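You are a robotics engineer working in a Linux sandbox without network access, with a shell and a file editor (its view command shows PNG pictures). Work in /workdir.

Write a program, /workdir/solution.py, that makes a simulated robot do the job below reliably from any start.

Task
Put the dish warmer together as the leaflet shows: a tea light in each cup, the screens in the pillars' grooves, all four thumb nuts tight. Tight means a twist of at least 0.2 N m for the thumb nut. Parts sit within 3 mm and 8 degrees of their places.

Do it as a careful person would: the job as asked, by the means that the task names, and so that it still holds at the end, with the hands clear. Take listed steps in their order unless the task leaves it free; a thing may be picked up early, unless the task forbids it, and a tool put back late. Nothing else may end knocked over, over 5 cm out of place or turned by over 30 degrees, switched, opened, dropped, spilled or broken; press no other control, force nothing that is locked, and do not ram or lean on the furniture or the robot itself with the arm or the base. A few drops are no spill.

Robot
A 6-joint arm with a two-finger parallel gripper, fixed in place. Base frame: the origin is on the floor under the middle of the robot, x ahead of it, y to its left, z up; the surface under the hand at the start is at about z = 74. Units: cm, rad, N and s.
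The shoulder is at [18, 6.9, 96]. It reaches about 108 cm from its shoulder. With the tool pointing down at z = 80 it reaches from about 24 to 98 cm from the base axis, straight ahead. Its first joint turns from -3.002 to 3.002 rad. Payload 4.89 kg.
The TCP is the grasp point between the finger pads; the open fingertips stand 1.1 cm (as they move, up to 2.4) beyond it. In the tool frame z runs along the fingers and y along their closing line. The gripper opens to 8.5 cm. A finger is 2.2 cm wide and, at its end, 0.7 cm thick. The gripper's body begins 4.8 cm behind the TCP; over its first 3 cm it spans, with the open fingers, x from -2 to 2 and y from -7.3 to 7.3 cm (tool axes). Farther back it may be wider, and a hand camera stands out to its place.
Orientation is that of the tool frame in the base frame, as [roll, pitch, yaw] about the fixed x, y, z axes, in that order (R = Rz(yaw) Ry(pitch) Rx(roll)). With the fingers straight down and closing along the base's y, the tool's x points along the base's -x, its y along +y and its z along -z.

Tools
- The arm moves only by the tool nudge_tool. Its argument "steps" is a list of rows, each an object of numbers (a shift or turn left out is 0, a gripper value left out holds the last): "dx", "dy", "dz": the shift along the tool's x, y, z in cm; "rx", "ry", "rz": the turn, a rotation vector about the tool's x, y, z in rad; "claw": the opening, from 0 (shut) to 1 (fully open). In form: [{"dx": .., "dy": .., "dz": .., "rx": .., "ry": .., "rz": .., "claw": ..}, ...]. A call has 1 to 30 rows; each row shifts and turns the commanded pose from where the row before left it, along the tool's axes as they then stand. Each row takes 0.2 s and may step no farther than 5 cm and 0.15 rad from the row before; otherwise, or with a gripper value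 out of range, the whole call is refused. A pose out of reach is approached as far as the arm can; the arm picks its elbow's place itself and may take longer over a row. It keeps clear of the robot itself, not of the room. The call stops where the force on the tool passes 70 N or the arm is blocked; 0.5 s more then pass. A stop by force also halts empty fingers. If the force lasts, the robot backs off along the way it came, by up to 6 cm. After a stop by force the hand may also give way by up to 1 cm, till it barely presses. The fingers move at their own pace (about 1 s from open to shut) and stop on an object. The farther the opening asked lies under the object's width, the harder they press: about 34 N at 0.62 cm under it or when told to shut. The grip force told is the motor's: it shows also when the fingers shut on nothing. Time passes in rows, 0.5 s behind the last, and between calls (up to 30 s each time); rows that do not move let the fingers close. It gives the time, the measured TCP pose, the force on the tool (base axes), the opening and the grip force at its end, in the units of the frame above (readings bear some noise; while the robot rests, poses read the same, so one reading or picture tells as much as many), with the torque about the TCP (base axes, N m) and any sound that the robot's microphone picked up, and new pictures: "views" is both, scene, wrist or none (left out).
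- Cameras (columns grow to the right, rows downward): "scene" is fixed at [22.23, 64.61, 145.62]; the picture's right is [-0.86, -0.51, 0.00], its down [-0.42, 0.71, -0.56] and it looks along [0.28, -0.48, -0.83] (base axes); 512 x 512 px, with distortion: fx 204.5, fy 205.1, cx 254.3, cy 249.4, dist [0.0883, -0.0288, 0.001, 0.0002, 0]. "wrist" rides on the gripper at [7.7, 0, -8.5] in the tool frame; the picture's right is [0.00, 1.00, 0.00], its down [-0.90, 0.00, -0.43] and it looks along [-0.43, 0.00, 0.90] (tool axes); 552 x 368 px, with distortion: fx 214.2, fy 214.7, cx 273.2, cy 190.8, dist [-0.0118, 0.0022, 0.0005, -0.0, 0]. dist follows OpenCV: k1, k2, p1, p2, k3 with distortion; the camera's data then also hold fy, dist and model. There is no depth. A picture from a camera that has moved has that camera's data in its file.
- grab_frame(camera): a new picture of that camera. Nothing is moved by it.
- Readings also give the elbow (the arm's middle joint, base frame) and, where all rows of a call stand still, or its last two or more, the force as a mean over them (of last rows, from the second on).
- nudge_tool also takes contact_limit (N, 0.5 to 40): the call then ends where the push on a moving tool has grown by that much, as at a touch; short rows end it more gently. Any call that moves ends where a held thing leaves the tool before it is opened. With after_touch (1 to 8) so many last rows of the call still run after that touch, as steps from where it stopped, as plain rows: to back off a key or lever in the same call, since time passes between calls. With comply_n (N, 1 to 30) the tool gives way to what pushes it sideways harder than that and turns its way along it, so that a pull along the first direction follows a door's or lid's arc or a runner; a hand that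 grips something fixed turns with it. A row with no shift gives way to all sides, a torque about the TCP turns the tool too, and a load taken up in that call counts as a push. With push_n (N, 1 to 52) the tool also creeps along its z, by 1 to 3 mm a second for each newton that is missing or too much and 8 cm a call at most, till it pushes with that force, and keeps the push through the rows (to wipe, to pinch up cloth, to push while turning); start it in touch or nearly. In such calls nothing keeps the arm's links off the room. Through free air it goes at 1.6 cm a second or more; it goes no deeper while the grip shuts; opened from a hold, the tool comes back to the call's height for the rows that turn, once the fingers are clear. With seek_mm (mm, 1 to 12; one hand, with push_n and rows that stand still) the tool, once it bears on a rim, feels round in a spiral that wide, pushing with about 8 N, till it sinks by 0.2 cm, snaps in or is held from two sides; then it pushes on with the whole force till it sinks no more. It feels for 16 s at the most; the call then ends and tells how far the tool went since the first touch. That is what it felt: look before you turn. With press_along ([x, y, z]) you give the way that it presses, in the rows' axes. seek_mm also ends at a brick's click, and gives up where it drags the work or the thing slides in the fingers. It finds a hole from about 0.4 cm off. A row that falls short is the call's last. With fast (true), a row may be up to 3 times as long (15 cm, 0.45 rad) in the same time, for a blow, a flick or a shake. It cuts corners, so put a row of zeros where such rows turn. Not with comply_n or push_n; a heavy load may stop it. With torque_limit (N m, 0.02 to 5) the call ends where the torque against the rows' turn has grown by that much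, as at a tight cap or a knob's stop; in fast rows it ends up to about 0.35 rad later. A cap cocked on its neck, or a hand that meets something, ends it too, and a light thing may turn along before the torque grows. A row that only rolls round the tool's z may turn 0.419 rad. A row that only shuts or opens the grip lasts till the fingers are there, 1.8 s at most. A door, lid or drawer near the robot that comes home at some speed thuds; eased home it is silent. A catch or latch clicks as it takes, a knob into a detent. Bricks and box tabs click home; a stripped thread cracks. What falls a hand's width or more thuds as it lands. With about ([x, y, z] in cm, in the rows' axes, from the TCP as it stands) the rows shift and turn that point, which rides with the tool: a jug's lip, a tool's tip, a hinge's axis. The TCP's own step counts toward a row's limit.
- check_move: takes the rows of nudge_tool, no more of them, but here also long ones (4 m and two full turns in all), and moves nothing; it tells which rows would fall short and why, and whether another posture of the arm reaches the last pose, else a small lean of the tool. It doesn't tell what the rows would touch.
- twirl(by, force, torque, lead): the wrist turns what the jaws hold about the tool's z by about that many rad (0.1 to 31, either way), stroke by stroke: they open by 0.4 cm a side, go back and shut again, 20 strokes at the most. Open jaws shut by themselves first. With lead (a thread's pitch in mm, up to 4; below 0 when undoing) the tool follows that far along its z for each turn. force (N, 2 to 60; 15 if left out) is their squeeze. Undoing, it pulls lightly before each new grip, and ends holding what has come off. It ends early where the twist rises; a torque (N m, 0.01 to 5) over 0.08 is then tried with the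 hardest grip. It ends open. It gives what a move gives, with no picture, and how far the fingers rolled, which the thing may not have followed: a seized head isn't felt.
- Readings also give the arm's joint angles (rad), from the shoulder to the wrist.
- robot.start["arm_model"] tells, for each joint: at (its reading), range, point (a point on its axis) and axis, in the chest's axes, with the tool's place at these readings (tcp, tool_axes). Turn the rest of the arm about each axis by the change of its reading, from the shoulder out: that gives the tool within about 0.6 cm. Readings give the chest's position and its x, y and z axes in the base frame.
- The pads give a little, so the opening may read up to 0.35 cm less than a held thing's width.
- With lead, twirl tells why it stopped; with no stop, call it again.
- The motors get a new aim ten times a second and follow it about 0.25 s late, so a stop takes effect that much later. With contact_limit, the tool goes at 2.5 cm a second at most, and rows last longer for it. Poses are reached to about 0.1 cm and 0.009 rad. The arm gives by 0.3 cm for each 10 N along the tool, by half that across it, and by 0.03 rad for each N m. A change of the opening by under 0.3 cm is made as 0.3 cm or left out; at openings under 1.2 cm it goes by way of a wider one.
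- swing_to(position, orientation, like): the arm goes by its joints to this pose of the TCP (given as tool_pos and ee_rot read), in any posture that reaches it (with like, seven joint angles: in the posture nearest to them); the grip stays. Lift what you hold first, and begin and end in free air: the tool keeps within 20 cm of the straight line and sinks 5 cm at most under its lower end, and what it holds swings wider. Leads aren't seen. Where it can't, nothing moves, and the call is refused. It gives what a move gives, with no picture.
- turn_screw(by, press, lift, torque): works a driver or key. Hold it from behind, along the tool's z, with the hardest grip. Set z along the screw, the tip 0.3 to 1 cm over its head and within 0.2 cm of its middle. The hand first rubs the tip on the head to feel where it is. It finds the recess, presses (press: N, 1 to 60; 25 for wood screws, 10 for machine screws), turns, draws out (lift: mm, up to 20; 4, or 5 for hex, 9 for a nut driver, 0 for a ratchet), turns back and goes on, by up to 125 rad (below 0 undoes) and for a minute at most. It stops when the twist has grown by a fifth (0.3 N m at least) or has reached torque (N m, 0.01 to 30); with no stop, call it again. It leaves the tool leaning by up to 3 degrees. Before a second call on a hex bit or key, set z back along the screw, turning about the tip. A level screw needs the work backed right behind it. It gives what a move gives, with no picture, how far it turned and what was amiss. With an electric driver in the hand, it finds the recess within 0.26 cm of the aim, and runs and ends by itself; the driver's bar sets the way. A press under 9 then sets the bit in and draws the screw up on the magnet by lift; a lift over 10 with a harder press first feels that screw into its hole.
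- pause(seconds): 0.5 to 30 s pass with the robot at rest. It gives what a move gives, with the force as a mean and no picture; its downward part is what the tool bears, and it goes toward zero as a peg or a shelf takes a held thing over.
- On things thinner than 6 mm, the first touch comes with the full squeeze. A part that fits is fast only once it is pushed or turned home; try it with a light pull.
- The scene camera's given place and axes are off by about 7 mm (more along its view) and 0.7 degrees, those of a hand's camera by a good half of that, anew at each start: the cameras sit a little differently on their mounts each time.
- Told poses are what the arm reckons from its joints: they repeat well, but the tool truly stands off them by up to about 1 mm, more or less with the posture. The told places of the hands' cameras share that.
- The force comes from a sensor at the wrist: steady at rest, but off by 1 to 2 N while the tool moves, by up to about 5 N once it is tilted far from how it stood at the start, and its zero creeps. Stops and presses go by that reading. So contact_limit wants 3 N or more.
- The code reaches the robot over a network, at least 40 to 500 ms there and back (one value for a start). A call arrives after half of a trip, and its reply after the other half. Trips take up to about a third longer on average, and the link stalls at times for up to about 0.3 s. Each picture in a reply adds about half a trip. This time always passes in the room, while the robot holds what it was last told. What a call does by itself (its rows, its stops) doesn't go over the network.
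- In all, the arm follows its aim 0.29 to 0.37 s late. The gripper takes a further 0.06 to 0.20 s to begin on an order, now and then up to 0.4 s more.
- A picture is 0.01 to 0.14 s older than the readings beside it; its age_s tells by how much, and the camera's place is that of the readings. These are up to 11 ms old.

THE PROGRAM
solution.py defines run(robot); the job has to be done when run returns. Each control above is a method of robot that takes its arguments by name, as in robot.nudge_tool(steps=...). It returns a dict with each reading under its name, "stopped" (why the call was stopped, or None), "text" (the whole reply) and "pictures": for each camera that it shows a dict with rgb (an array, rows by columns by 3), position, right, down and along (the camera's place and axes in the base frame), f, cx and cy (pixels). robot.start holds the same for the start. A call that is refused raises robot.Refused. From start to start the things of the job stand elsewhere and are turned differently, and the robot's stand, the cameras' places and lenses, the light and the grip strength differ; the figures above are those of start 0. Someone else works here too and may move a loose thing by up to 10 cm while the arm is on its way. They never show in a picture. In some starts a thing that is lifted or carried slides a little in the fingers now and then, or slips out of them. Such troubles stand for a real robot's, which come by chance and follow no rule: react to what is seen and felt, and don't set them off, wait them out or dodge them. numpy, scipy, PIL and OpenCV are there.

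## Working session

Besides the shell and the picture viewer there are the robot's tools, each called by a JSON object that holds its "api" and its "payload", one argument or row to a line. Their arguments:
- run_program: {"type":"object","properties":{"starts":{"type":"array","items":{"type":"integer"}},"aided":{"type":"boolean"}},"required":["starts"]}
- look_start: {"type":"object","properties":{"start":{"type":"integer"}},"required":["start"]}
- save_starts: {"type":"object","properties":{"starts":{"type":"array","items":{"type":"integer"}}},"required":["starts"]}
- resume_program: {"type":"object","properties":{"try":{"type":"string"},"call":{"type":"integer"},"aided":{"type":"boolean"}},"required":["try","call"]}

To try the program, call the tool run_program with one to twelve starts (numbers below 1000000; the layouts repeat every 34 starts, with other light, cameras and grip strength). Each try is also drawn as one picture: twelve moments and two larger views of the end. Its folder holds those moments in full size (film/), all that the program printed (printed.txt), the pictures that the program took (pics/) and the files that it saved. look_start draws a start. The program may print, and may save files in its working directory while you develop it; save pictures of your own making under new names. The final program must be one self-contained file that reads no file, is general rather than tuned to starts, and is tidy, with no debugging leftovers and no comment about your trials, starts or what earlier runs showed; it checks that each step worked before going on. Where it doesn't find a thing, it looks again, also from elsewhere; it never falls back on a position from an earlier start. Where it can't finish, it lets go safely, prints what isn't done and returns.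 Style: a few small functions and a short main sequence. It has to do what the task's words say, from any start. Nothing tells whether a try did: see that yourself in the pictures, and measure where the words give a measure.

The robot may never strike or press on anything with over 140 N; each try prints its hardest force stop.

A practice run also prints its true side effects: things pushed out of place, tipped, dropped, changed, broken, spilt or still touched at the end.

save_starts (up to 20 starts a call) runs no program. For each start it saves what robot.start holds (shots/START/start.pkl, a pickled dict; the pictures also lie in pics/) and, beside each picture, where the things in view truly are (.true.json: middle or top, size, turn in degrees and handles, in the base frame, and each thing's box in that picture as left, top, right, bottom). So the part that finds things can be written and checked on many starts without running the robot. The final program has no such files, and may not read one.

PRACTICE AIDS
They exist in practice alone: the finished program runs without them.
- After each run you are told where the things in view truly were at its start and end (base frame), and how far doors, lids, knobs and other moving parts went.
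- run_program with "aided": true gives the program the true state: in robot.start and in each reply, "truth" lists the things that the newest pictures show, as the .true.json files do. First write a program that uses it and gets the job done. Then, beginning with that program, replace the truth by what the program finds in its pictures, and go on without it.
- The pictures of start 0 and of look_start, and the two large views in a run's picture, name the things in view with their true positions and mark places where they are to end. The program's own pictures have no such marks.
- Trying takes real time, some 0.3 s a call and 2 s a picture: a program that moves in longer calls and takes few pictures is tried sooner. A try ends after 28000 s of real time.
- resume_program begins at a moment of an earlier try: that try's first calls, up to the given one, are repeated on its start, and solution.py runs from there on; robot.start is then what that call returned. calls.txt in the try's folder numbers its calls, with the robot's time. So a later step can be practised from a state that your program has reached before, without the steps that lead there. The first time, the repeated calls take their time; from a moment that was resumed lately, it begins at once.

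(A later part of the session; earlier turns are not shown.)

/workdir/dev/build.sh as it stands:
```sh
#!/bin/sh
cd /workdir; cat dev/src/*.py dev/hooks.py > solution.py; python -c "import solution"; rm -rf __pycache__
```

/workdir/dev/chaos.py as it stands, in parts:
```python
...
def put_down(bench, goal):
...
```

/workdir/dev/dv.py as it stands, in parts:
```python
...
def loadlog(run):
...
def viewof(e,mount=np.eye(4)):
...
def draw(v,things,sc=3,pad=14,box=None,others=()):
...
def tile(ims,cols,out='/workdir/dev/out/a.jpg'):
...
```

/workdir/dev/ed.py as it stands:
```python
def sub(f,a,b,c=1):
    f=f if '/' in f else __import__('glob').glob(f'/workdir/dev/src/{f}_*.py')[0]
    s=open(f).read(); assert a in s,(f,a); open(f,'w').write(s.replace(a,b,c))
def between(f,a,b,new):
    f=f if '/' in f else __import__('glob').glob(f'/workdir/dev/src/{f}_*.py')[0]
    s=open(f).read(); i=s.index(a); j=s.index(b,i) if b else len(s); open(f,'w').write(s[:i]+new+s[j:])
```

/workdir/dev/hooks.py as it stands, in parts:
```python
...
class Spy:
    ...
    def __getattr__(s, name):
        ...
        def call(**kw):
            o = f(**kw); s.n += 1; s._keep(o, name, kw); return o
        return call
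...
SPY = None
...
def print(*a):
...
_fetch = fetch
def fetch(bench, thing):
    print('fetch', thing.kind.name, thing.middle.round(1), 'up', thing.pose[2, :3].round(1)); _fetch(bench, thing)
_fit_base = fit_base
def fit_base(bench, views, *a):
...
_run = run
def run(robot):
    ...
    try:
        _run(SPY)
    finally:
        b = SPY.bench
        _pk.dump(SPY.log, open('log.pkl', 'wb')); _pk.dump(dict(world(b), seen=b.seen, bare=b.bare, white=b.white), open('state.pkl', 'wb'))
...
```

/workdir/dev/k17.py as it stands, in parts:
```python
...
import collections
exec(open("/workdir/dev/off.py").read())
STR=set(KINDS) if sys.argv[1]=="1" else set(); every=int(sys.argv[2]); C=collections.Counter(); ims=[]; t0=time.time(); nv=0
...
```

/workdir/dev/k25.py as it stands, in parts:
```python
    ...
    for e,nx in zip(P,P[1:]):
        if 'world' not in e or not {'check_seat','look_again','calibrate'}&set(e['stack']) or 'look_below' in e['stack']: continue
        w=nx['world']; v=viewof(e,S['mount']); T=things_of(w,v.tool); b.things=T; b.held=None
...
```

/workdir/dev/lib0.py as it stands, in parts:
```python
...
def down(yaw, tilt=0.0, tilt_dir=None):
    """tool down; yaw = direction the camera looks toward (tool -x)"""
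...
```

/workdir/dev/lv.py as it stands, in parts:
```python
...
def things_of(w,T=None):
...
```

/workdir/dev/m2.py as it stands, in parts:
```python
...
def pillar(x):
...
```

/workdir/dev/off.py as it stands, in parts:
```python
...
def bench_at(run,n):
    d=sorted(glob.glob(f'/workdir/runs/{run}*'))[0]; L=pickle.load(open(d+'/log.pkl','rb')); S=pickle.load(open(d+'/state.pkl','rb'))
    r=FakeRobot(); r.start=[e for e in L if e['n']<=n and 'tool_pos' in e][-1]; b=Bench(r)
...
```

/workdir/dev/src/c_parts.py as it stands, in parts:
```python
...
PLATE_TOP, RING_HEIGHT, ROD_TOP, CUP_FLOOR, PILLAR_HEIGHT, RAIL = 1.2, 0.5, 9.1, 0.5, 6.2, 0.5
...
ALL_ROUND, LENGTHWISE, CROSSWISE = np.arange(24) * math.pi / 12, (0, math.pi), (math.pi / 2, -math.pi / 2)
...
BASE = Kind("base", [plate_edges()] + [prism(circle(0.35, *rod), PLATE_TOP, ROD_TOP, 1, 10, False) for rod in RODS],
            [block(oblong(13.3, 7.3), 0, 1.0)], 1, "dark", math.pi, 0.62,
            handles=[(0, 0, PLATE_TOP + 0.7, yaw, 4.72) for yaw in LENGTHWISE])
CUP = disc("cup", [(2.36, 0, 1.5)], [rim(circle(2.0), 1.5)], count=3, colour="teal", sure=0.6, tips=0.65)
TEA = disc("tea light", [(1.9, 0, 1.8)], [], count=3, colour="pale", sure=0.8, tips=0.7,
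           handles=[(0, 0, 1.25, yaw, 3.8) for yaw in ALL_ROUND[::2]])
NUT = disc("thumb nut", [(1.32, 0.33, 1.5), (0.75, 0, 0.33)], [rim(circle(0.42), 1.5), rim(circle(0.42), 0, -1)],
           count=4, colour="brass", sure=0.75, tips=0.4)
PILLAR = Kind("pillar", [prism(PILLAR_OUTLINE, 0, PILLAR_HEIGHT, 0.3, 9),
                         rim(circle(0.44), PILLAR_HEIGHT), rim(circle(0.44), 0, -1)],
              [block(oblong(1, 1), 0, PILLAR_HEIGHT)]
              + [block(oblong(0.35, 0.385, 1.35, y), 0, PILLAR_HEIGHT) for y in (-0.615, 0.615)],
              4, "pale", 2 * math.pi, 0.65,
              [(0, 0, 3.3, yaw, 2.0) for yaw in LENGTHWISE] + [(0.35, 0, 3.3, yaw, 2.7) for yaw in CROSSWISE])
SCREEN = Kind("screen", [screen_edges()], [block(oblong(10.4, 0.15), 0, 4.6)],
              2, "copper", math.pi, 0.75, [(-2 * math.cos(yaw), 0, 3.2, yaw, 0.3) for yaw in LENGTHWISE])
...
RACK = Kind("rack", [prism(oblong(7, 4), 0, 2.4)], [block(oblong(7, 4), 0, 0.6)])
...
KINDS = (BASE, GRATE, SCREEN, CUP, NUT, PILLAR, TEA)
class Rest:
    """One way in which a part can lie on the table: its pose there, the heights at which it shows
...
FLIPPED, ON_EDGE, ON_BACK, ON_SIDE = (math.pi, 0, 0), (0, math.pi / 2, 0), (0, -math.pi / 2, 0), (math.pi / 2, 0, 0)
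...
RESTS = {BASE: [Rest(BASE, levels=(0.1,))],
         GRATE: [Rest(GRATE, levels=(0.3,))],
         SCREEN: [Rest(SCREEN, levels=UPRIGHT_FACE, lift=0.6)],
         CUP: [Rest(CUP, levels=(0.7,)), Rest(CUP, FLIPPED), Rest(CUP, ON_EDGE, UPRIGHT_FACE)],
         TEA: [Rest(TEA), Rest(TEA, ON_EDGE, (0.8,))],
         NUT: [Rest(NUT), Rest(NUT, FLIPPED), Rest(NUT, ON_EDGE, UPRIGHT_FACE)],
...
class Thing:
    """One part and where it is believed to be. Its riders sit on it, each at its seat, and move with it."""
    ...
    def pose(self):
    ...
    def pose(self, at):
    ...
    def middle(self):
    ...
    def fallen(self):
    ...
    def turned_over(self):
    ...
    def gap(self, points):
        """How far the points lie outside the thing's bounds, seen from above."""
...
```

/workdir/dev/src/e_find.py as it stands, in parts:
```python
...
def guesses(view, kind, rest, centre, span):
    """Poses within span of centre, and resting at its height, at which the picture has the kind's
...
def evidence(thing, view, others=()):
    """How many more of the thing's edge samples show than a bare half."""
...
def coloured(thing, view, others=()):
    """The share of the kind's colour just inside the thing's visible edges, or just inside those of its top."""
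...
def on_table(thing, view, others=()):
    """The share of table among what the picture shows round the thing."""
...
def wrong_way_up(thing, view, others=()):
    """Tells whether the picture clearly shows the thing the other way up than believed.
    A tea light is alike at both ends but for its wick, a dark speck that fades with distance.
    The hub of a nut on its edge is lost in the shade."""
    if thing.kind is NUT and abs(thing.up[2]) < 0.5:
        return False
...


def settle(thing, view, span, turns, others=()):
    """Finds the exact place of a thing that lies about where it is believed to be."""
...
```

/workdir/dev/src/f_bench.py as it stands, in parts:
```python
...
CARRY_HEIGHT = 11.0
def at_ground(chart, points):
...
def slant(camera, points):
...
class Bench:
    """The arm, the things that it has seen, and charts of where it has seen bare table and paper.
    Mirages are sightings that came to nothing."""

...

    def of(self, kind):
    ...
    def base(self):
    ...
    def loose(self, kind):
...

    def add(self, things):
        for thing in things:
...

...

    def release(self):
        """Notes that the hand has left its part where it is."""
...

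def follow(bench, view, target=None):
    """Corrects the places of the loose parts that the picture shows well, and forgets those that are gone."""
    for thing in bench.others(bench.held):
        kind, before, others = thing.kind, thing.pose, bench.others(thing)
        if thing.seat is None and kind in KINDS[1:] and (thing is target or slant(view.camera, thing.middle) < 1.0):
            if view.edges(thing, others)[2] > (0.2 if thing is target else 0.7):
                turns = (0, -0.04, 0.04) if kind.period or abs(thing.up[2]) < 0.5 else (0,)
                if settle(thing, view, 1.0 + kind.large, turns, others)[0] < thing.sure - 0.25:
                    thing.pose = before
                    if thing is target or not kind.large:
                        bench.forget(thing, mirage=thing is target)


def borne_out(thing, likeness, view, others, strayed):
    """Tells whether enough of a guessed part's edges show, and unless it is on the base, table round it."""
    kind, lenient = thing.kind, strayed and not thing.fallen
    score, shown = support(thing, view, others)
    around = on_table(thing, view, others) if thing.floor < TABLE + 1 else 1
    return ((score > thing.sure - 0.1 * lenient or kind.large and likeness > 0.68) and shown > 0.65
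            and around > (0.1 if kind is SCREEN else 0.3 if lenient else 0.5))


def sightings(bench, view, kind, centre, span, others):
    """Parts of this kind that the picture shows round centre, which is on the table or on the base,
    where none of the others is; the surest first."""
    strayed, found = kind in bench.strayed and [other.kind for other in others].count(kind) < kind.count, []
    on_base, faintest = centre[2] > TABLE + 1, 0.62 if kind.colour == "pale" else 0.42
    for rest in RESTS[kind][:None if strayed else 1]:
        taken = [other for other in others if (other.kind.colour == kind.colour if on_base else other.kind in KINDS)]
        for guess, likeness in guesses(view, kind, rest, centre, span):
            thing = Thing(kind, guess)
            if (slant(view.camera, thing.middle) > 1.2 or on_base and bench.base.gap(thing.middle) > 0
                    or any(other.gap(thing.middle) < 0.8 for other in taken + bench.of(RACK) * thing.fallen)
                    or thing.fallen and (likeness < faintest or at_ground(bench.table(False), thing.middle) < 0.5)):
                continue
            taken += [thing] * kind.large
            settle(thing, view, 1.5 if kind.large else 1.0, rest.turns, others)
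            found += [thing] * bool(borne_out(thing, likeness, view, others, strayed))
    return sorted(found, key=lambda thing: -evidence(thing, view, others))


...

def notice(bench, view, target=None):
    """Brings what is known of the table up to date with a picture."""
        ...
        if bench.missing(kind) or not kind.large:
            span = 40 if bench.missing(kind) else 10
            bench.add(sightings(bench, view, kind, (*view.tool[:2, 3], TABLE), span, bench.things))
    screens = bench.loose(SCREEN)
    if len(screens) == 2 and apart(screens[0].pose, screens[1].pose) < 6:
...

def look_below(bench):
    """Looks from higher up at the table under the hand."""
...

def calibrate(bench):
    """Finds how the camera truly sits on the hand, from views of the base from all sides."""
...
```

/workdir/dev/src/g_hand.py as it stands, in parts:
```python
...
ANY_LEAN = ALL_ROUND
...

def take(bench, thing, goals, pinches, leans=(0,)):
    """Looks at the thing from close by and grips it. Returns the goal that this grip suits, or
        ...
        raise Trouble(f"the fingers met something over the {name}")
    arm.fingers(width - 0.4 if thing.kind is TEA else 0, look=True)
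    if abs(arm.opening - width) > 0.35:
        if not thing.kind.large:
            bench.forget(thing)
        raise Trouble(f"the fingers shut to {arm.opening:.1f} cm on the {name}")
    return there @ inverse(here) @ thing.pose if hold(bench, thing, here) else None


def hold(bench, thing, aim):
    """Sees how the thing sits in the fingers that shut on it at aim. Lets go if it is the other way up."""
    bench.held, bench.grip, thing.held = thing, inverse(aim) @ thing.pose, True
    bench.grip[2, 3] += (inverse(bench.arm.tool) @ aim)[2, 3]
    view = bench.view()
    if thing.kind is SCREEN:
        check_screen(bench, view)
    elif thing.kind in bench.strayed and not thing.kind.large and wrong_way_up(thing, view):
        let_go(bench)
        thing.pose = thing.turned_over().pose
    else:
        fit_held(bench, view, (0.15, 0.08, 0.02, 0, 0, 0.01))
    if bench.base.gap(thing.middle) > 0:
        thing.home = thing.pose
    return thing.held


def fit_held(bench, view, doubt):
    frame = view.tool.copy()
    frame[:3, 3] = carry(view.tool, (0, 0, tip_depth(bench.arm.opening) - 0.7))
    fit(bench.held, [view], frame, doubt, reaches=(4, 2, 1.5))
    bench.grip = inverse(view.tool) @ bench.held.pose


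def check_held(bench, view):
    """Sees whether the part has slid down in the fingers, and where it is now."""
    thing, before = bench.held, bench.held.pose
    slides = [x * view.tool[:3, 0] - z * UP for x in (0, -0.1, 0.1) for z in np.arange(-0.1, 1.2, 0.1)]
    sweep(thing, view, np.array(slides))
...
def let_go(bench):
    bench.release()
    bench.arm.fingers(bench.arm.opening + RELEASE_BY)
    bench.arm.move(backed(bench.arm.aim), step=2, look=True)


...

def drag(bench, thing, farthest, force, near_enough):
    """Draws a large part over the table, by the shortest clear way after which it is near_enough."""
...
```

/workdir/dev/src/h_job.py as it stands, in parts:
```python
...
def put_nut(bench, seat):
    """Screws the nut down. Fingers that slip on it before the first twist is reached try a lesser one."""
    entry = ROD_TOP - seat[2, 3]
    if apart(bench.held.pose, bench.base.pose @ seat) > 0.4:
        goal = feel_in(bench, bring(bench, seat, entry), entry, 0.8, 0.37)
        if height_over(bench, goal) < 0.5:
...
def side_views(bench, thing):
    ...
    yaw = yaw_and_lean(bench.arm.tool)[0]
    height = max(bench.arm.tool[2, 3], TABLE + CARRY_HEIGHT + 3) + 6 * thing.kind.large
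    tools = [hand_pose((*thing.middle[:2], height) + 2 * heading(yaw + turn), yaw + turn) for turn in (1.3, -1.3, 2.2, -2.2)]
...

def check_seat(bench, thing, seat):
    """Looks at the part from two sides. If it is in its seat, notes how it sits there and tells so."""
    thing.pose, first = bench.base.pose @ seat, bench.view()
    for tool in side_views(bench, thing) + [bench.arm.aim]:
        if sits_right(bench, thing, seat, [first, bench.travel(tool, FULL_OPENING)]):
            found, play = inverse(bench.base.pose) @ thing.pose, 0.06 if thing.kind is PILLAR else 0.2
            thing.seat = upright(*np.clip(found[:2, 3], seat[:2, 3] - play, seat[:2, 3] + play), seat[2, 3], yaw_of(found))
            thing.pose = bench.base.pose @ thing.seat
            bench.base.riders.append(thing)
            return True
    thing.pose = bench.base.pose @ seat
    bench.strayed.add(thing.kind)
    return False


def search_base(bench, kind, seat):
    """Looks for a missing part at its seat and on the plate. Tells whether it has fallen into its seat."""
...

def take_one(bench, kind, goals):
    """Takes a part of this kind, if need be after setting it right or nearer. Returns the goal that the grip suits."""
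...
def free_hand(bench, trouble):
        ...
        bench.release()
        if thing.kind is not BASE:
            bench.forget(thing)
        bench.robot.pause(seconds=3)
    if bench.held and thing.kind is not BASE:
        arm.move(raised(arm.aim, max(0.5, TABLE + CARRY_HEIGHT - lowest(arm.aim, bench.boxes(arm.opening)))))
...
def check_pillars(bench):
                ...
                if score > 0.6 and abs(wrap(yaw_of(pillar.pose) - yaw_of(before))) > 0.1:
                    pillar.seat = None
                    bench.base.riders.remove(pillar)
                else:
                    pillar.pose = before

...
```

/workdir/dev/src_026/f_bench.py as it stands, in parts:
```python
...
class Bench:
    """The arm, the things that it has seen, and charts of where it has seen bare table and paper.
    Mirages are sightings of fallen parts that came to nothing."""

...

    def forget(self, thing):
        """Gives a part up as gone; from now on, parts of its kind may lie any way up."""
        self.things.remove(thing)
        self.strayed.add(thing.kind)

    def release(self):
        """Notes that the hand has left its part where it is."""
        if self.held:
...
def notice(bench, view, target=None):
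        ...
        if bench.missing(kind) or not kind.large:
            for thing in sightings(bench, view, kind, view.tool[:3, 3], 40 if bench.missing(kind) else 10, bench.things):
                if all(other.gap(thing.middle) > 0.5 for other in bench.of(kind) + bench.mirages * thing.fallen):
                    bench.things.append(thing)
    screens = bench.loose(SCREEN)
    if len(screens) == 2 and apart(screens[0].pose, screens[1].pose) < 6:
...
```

View /workdir/dev/out/a.jpg

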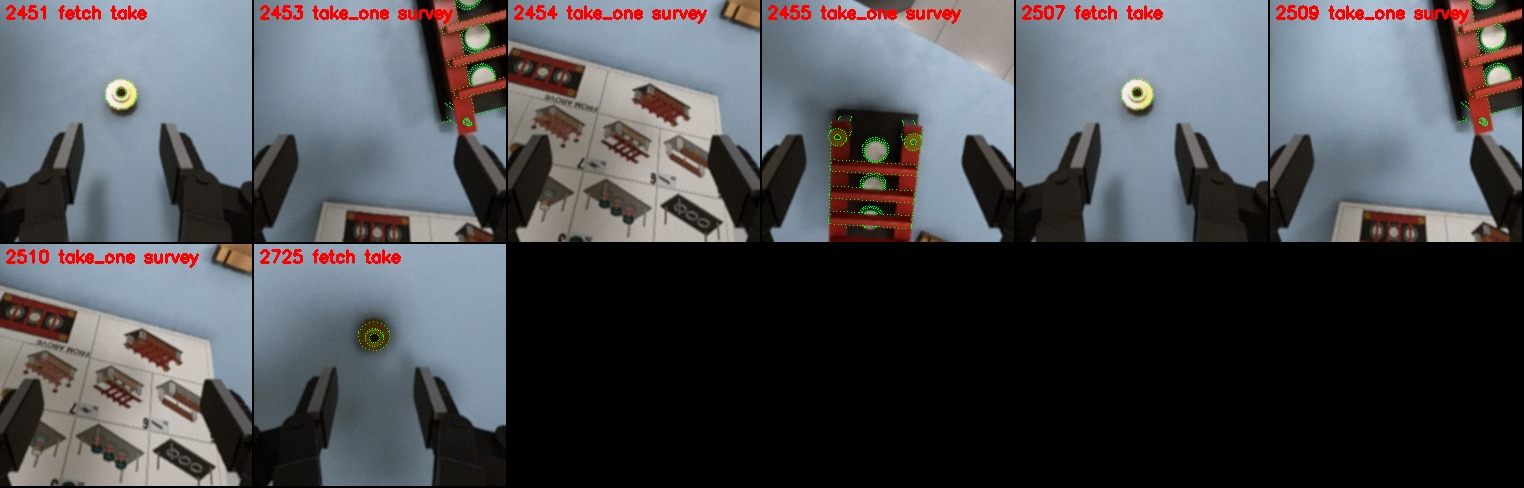

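```bash
cd /workdir; cp -r dev/src dev/src_027; python - <<'E'
import sys; sys.path.insert(0,'dev')
from ed import *
sub('e','''    The hub of a nut on its edge is lost in the shade."""
    if thing.kind is NUT and abs(thing.up[2]) < 0.5:''','''    A nut's hub may be lost in shade or glare, so not seeing it proves nothing."""
    if thing.kind is NUT and thing.fallen:''')
between('f','def follow(','def notice(','''def follow(bench, view, target=None):
    """Corrects the places of the loose parts that the picture shows well, and forgets those that are gone."""
    for thing in bench.others(bench.held):
        kind, before, others = thing.kind, thing.pose, bench.others(thing)
        in_view = not thing.fallen and slant(view.camera, thing.middle) < 1.0
        if thing.seat is None and kind in KINDS[1:] and (thing is target or in_view):
            if view.edges(thing, others)[2] > (0.2 if thing is target else 0.7):
                turns = (0, -0.04, 0.04) if kind.period or abs(thing.up[2]) < 0.5 else (0,)
                if settle(thing, view, 1.0 + kind.large, turns, others)[0] < thing.sure - 0.25:
                    thing.pose = before
                    if thing is target or not kind.large:
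                        bench.forget(thing)


def plausible(bench, view, thing, likeness, taken):
    """Tells whether a guess is worth a closer check. One of a fallen part has to meet more."""
    if thing.fallen:
        taken = taken + bench.of(RACK)
        if likeness < (0.62 if thing.kind.colour == "pale" else 0.42) or at_ground(bench.table(False), thing.middle) < 0.5:
            return False
    return slant(view.camera, thing.middle) < 1.2 and all(other.gap(thing.middle) > 0.8 for other in taken)


def sightings(bench, view, kind, centre, span, others):
    """Parts of this kind that the picture shows on the table round centre where none of the others is, the surest first."""
    strayed, found = kind in bench.strayed and [other.kind for other in others].count(kind) < kind.count, []
    for rest in RESTS[kind][:None if strayed else 1]:
        taken = [other for other in others if other.kind in KINDS]
        for guess, likeness in guesses(view, kind, rest, (*centre[:2], TABLE), span):
            thing = Thing(kind, guess)
            if plausible(bench, view, thing, likeness, taken):
                taken += [thing] * kind.large
                score, shown = settle(thing, view, 1.5 if kind.large else 1.0, rest.turns, others)
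                lenient = strayed and not thing.fallen
                if ((score > thing.sure - 0.1 * lenient or kind.large and likeness > 0.68) and shown > 0.65
                        and on_table(thing, view, others) > (0.1 if kind is SCREEN else 0.3 if lenient else 0.5)):
                    found.append(thing)
    return sorted(found, key=lambda thing: -evidence(thing, view, others))


def spot_on_base(bench, view, kind, centre, span):
    """The likeliest part of this kind on the base round centre, by its colour alone, for it may lean."""
    alike, eye = [other for other in bench.things if other.kind.colour == kind.colour], view.camera[:3, 3]
    options = [(likeness, Thing(kind, guess), rest) for rest in RESTS[kind]
               for guess, likeness in guesses(view, kind, rest, centre, span) if likeness > 0.5]
    for _, thing, rest in sorted(options, key=lambda option: -option[0]):
        behind = eye + (thing.middle - eye) * (eye[2] - TABLE) / (eye[2] - thing.middle[2])
        if bench.base.gap(thing.middle) < 0.8 and not view.hidden(behind[None], alike)[0]:
            settle(thing, view, 0.4, rest.turns, bench.things)
            return thing


def identify(bench, view, target):
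    """Sees from close by how a part lies that may have fallen."""
    others = bench.others(target)
    for thing in sightings(bench, view, target.kind, target.middle, 3, others)[:1]:
        if target.gap(thing.middle) < 3:
            agrees = thing.pose[:3, 2] @ target.pose[:3, 2] > -0.5
            target.pose = (thing if agrees else thing.turned_over()).pose
    if wrong_way_up(target, view, others):
        target.pose = target.turned_over().pose


''')
sub('f','''            span = 40 if bench.missing(kind) else 10
            bench.add(sightings(bench, view, kind, (*view.tool[:2, 3], TABLE), span, bench.things))
''','''            for thing in sightings(bench, view, kind, view.tool[:3, 3], 40 if bench.missing(kind) else 10, bench.things):
                if all(other.gap(thing.middle) > 0.5 for other in bench.of(kind) + bench.mirages * thing.fallen):
                    bench.things.append(thing)
''')
between('f','    def add(self','    def release(','''    def forget(self, thing):
        """Gives a part up as gone; from now on, parts of its kind may lie any way up."""
        self.things.remove(thing)
        self.strayed.add(thing.kind)
        self.mirages += [thing] * (thing.fallen and not thing.held)

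''')
sub('f','Mirages are sightings that came to nothing.','Mirages are sightings of fallen parts that came to nothing.')
sub('g','''        if not thing.kind.large:
            bench.forget(thing)
        raise Trouble(f"the fingers shut''','''        bench.strayed.add(thing.kind)
        raise Trouble(f"the fingers shut''')
sub('g','''    arm.fingers(width - 0.4 if thing.kind is TEA else 0, look=True)
''','''    shut_on(bench, thing, width)
''')
sub('g','''def take(bench''','''def shut_on(bench, thing, width):
    """Shuts the fingers, on a tea light's thin foil only gently."""
    bench.arm.fingers(width - 0.4 if thing.kind is TEA else 0, look=True)


def take(bench''')
between('g','def fetch(','def drag(','''def as_it_lies(thing):
    return shifted(thing.pose, -thing.middle * (1, 1, 0) - thing.floor * UP)


def fetch(bench, thing):
    """Sets a small part down at a free place: upright if one grip can do that, else on its edge,
    which is half way there, else as it lies but turned."""
    kind, up, place = thing.kind, thing.up, free_places(bench, thing)[0]
    standing = [np.eye(4)] + [Rest(kind, FLIPPED).pose] * (kind is PILLAR)
    on_edge = [Rest(kind, ON_EDGE).pose @ pose(turn=spin * UP) for spin in ALL_ROUND[:12] if up[2] < -0.5]
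    for rests, yaws in ((standing, ALL_ROUND[::3]), (on_edge, ALL_ROUND[::3]), ([as_it_lies(thing)], ALL_ROUND[5:13:2])):
        goal = take(bench, thing, [upright(*place, yaw) @ rest for yaw in yaws for rest in rests], kind.pinches, ANY_LEAN)
        if goal is not None:
            return put_down(bench, goal)
        if thing.up @ up < 0.7:
            return
    bench.forget(thing)


def lift_off(bench, thing):
    """Takes a small part off the base however it lies there, and leaves it on the table.
    Seen from straight above, its place does not depend on its height."""
    arm, kind, yaw = bench.arm, thing.kind, azimuth(thing.middle) + 1.5 * (bench.troubles % 3 - 1)
    for tool in over(bench, thing.middle + 4.7 * heading(yaw), yaw, thing.floor - TABLE + 13):
        thing = spot_on_base(bench, bench.travel(tool, FULL_OPENING), kind, (*thing.middle[:2], thing.floor), 1) or thing
    goals = [upright(*free_places(bench, thing)[0], yaw) @ as_it_lies(thing) for yaw in ALL_ROUND[::6]]
    grip = best_grip(bench, thing, goals, [*kind.pinches, *kind.handles], ANY_LEAN)
    if grip is None:
        raise Trouble(f"there is no room to grip the {kind.name} that lies on the base")
    here, there, width = grip
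    bench.travel(backed(here), width + OPEN_BY)
    arm.move(here, step=1.5, touch=6)
    shut_on(bench, thing, width)
    if arm.opening < 1:
        raise Trouble(f"the fingers missed the {kind.name} that lies on the base")
    bench.things.append(thing)
    bench.held, bench.grip, thing.home = thing, inverse(arm.tool) @ thing.pose, there @ inverse(here) @ thing.pose
    put_down(bench, thing.home)


''')
sub('h','''    if apart(bench.held.pose, bench.base.pose @ seat) > 0.4:
        goal''','''    if apart(bench.held.pose, bench.base.pose @ seat) < 0.8:
        bench.arm.fingers(bench.arm.opening + RELEASE_BY)
        bench.arm.move(shifted(bench.arm.aim, (bench.base.pose @ seat - bench.arm.tool)[:3, 3] * (1, 1, 0)))
    else:
        goal''')
sub('h','''    """Screws the nut down. Fingers that slip on it before the first twist is reached try a lesser one."""''','''    """Screws the nut down; one that is on its rod already is only gripped anew, over the rod's middle.
    Fingers that slip on it before the first twist is reached try a lesser one."""''')
sub('h','max(bench.arm.tool[2, 3], TABLE + CARRY_HEIGHT + 3) + 6','max(thing.floor + 9.8, TABLE + CARRY_HEIGHT + 3) + 6')
between('h','''    thing.pose = bench.base.pose @ seat
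    bench.strayed.add''','def take_one(','''    bench.forget(thing)
    return False


def search_base(bench, kind, seat):
    """Looks for a missing part on the base. Tells whether it is in its seat; from elsewhere it is taken off."""
    thing = Thing(kind, raised(bench.base.pose @ seat, 0.4 * (kind is NUT)))
    if any(coloured(thing, bench.travel(tool, FULL_OPENING), bench.things) > 0.4 for tool in side_views(bench, thing)[:2]):
        bench.things.append(thing)
        if kind is NUT or check_seat(bench, thing, seat):
            return kind is not NUT
        thing = Thing(kind, bench.base.pose @ seat)
        bench.things.append(thing) if kind.large else lift_off(bench, thing)
        return False
    for turn in () if kind.large else (0, 1.5, -1.5):
        for tool in over(bench, bench.base.middle, azimuth(bench.base.middle) + turn, 24):
            view = bench.travel(tool, FULL_OPENING)
            for floor in (seat[2, 3], PLATE_TOP):
                thing = spot_on_base(bench, view, kind, raised(bench.base.pose, floor)[:3, 3], 14)
                if thing:
                    return lift_off(bench, thing)
    return False


def pick_out(bench, kind):
    """The loose parts of this kind, those on the base and the near ones first; looks for one if none is known."""
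    if not bench.loose(kind) and not any(bench.loose(kind) for _ in survey(bench)):
        bench.mirages = []
        raise Trouble(f"no {kind.name} was found")
    return sorted(bench.loose(kind), key=lambda thing: (bench.base.gap(thing.middle) > 0, math.dist(thing.middle, SHOULDER)))


''')
sub('h','''                    pillar.seat = None
                    bench.base.riders.remove(pillar)
''','''                    bench.base.riders.remove(pillar)
                    bench.forget(pillar)
''')
sub('h','''        bench.release()
        if thing.kind is not BASE:
            bench.forget(thing)
''','''        if thing.kind is not BASE:
            bench.forget(thing)
        bench.release()
''')
sub('g','''    bench.held, bench.grip, thing.home = thing, inverse(arm.tool) @ thing.pose, there @ inverse(here) @ thing.pose
''','''    bench.held, bench.grip, thing.held = thing, inverse(arm.tool) @ thing.pose, True
    thing.home = there @ inverse(here) @ thing.pose
''')
sub('dev/hooks.py','''            o = f(**kw); s.n += 1;''','''            if s.n > 900: raise SystemError('call cap')
            o = f(**kw); s.n += 1;''')
sub('dev/hooks.py','''        _run(SPY)
''','''        _run(SPY)
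    except SystemError: _bi.print('CALL CAP')
''')
sub('dev/hooks.py','''_fit_base = fit_base''','''_lift_off = lift_off
def lift_off(bench, thing):
    print('lift_off', thing.kind.name, thing.middle.round(1), 'up', thing.pose[2, :3].round(1)); _lift_off(bench, thing)
_fit_base = fit_base''')
E
cat > dev/k26.py <<'E'
# spot_on_base: false sightings in views of the base, and what it finds in given frames
exec(open('/workdir/dev/off.py').read())
ims=[]; nv=0
def go(run,frames):
    global nv
    L=loadlog(run); P=[e for e in L if 'png' in e]; S=pickle.load(open(sorted(glob.glob(f'/workdir/runs/{run}*'))[0]+'/state.pkl','rb')); b=bench_at(run,100)
    for e,nx in zip(P,P[1:]):
        if 'world' not in e or not (e['n'] in frames if frames else 'check_seat' in e['stack'] or 'look_again' in e['stack'] and 'look_below' not in e['stack']): continue
        v=viewof(e,S['mount']); b.things=T=things_of((e if frames else nx)['world'],v.tool); b.held=None; b.base.riders=[t for t in T if t.seat is not None]; nv+=1
        n=len(b.base.riders); k,z=(CUP,1.2) if n<3 else (TEA,1.7) if n<6 else (PILLAR,1.2) if n<10 else (NUT,7.9) if n>=13 else (None,0)
        if k is None: continue
        for f in {z,1.2}:
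            s=spot_on_base(b,v,k,raised(b.base.pose,f)[:3,3],14)
            if s:
                c=cv2.resize(draw(v,[s],sc=3,pad=25),(190,190)); cv2.putText(c,f"{run[9:]}:{e['n']} {k.name[:3]} {f} {s.up[2]:.0f}",(2,12),0,0.4,(0,0,255),1); ims.append(c); break
go('027_start10',[227,228,229,230,74,75]); go('027_start2',[478,480,35,36,230,231])
print(len(ims))
for r in sys.argv[1:]: go(r,None)
print(nv,len(ims)); tile(ims[:40],8)
E
timeout 570 python dev/k26.py 022_start2 022_start7 022_start8 022_start10 022_start11 022_start12 022_start0 2>&1 | tail
```

```text
12
140 20
```

View /workdir/dev/out/a.jpg

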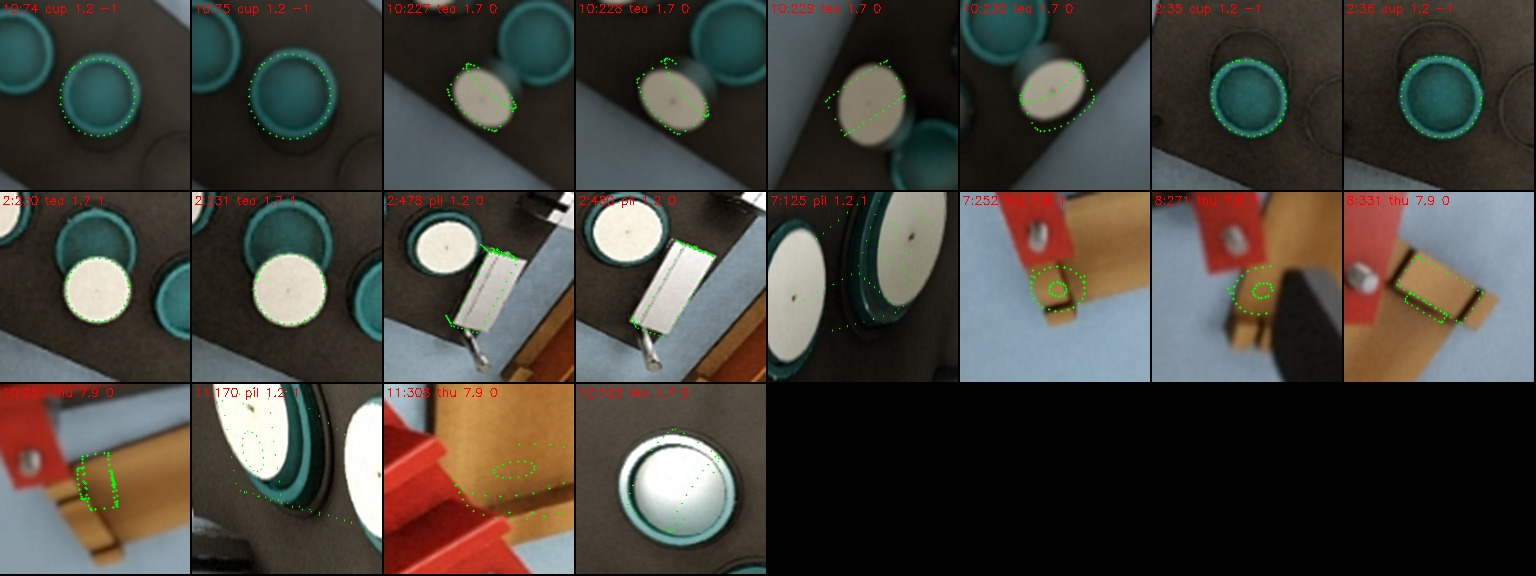

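```bash
cd /workdir; python - <<'E'
import sys; sys.path.insert(0,'dev')
from ed import *
between('f','def spot_on_base(','def identify(','''def spots_on_base(bench, view, kind, centre, span):
    """Parts of this kind on the base round centre, by their colour alone, for they may lean; the likeliest first."""
    alike, eye = [other for other in bench.things if other.kind.colour == kind.colour], view.camera[:3, 3]
    options = [(likeness + 0.1 * (rest is RESTS[kind][0]), Thing(kind, guess), rest) for rest in RESTS[kind]
               for guess, likeness in guesses(view, kind, rest, centre, span)]
    for likeness, thing, rest in sorted(options, key=lambda option: -option[0]):
        behind = eye + (thing.middle - eye) * (eye[2] - TABLE) / (eye[2] - thing.middle[2])
        if (likeness > 0.55 and slant(view.camera, thing.middle) < 1.0 and bench.base.gap(thing.middle) < 0.8
                and not view.hidden(behind[None], alike)[0]):
            settle(thing, view, 0.4, rest.turns, bench.things)
            yield thing


''')
sub('f','''def calibrate(''','''def look_down_on(bench, thing):
    """Finds a part on the base anew from straight above, where its place does not depend on its height."""
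    yaw = azimuth(thing.middle) + 1.5 * (bench.troubles % 3 - 1)
    for tool in over(bench, thing.middle + 4.7 * heading(yaw), yaw, thing.floor - TABLE + 15):
        view = bench.travel(tool, FULL_OPENING)
        spots = spots_on_base(bench, view, thing.kind, (*thing.middle[:2], thing.floor), 2)
        return next((spot for spot in spots if apart(spot.pose, thing.pose) < 4), None)


def calibrate(''')
sub('g','''    """Takes a small part off the base however it lies there, and leaves it on the table.
    Seen from straight above, its place does not depend on its height."""
    arm, kind, yaw = bench.arm, thing.kind, azimuth(thing.middle) + 1.5 * (bench.troubles % 3 - 1)
    for tool in over(bench, thing.middle + 4.7 * heading(yaw), yaw, thing.floor - TABLE + 13):
        thing = spot_on_base(bench, bench.travel(tool, FULL_OPENING), kind, (*thing.middle[:2], thing.floor), 1) or thing
    goals = [upright(*free_places(bench, thing)[0], yaw) @ as_it_lies(thing) for yaw in ALL_ROUND[::6]]
''','''    """Takes a small part off the base however it lies there, and sees how it comes to lie on the table."""
    arm, kind, place = bench.arm, thing.kind, free_places(bench, thing)[0]
    goals = [upright(*place, yaw) @ as_it_lies(thing) for yaw in ALL_ROUND[::6]]
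''')
sub('g','''    put_down(bench, thing.home)

''','''    put_down(bench, thing.home)
    bench.things.remove(thing)
    look_below(bench)

''')
between('h','def search_base(','def pick_out(','''def search_plate(bench, kind, seat):
    """Looks for a missing small part on the base, on the plate and at its seat's height, and takes it off."""
    for turn, floor in itertools.product((0, 1.5), {PLATE_TOP, seat[2, 3]}):
        for tool in over(bench, bench.base.middle, azimuth(bench.base.middle) + turn, 24):
            spots = spots_on_base(bench, bench.travel(tool, FULL_OPENING), kind, raised(bench.base.pose, floor)[:3, 3], 14)
            for thing in filter(None, (look_down_on(bench, spot) for spot in itertools.islice(spots, 2))):
                return lift_off(bench, thing)


def fell_into_seat(bench, kind, seat):
    """Looks for a missing part on the base, and tells whether it is in place. A nut on its rod, or
    a large part that sits amiss, is noted as loose; other parts are taken off."""
    thing = Thing(kind, raised(bench.base.pose @ seat, 0.4 * (kind is NUT)))
    views = (bench.travel(tool, FULL_OPENING) for tool in side_views(bench, thing)[:2])
    if not any(coloured(thing, view, bench.things) > 0.4 for view in views):
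        if not kind.large:
            search_plate(bench, kind, seat)
    elif kind is not NUT and check_seat(bench, Thing(kind, thing.pose), seat):
        return True
    elif kind is NUT or kind.large:
        bench.things.append(thing)
    else:
        lift_off(bench, look_down_on(bench, thing) or thing)
    return False


''')
between('h','def check_seat(','def search_plate(','''def check_seat(bench, thing, seat):
    """Looks at a part from two sides. If it is in its seat, notes it as a rider of the base and tells so."""
    thing.pose, first = bench.base.pose @ seat, bench.view()
    bench.things = bench.others(thing) + [thing]
    for tool in side_views(bench, thing) + [bench.arm.aim]:
        if sits_right(bench, thing, seat, [first, bench.travel(tool, FULL_OPENING)]):
            found, play = inverse(bench.base.pose) @ thing.pose, 0.06 if thing.kind is PILLAR else 0.2
            thing.seat = upright(*np.clip(found[:2, 3], seat[:2, 3] - play, seat[:2, 3] + play), seat[2, 3], yaw_of(found))
            thing.pose = bench.base.pose @ thing.seat
            bench.base.riders.append(thing)
            return True
    bench.forget(thing)
    return False


''')
sub('h','search_base(bench, kind, seat):\n        return\n','fell_into_seat(bench, kind, seat):\n        return\n')
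E
sed -n '/^def take_one/,/^def farthest/p' dev/src/h_job.py; dev/build.sh
```

```text
def take_one(bench, kind, goals):
    """Takes a part of this kind, if need be after setting it right or nearer. Returns the goal that the grip suits."""
    leans = (0, 0.17, -0.17, 0.35, -0.35) if kind is SCREEN else (0,)
    for _ in range(10):
        things = pick_out(bench, kind)
        for thing in things[:1 if bench.base.gap(things[0].middle) == 0 else None]:
            goal = take(bench, thing, goals, kind.pinches, leans) if thing in bench.things else None
            if goal is not None:
                return goal
        thing = pick_out(bench, kind)[0]
        if kind is GRATE:
            drag(bench, thing, 27, 10, lambda place: math.dist(place[:2, 3], SHOULDER[:2]) < 87)
        elif kind is not SCREEN:
            fetch(bench, thing)
    raise Trouble(f"the {kind.name} cannot be gripped")


def install(bench, kind, seat, put):
    if bench.missing(kind) and fell_into_seat(bench, kind, seat):
        return
    seats = [seat @ pose(turn=turn * UP) for turn in np.arange(0, 6.2, kind.period or math.pi / 12)]
    goal, thing = take_one(bench, kind, [bench.base.pose @ seat for seat in seats]), bench.held
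    seat = min(seats, key=lambda seat: np.linalg.norm(turn_of(bench.base.pose @ seat @ inverse(goal))))
    put(bench, seat)
    let_go(bench)
    if not check_seat(bench, thing, seat):
        raise Trouble(f"the {kind.name} does not show in its place")


def farthest_rod(base_pose):
```

```bash
cd /workdir; python - <<'E'
import sys; sys.path.insert(0,'dev')
from ed import *
sub('g','''        bench.strayed.add(thing.kind)
        raise Trouble(f"the fingers shut''','''        bench.strayed.add(thing.kind)
        if thing.fallen and bench.troubles > 1:
            bench.forget(thing)
        raise Trouble(f"the fingers shut''')
E
dev/build.sh; python -m pyflakes solution.py 2>&1 | head
```

```text
python3.13: No module named pyflakes
```

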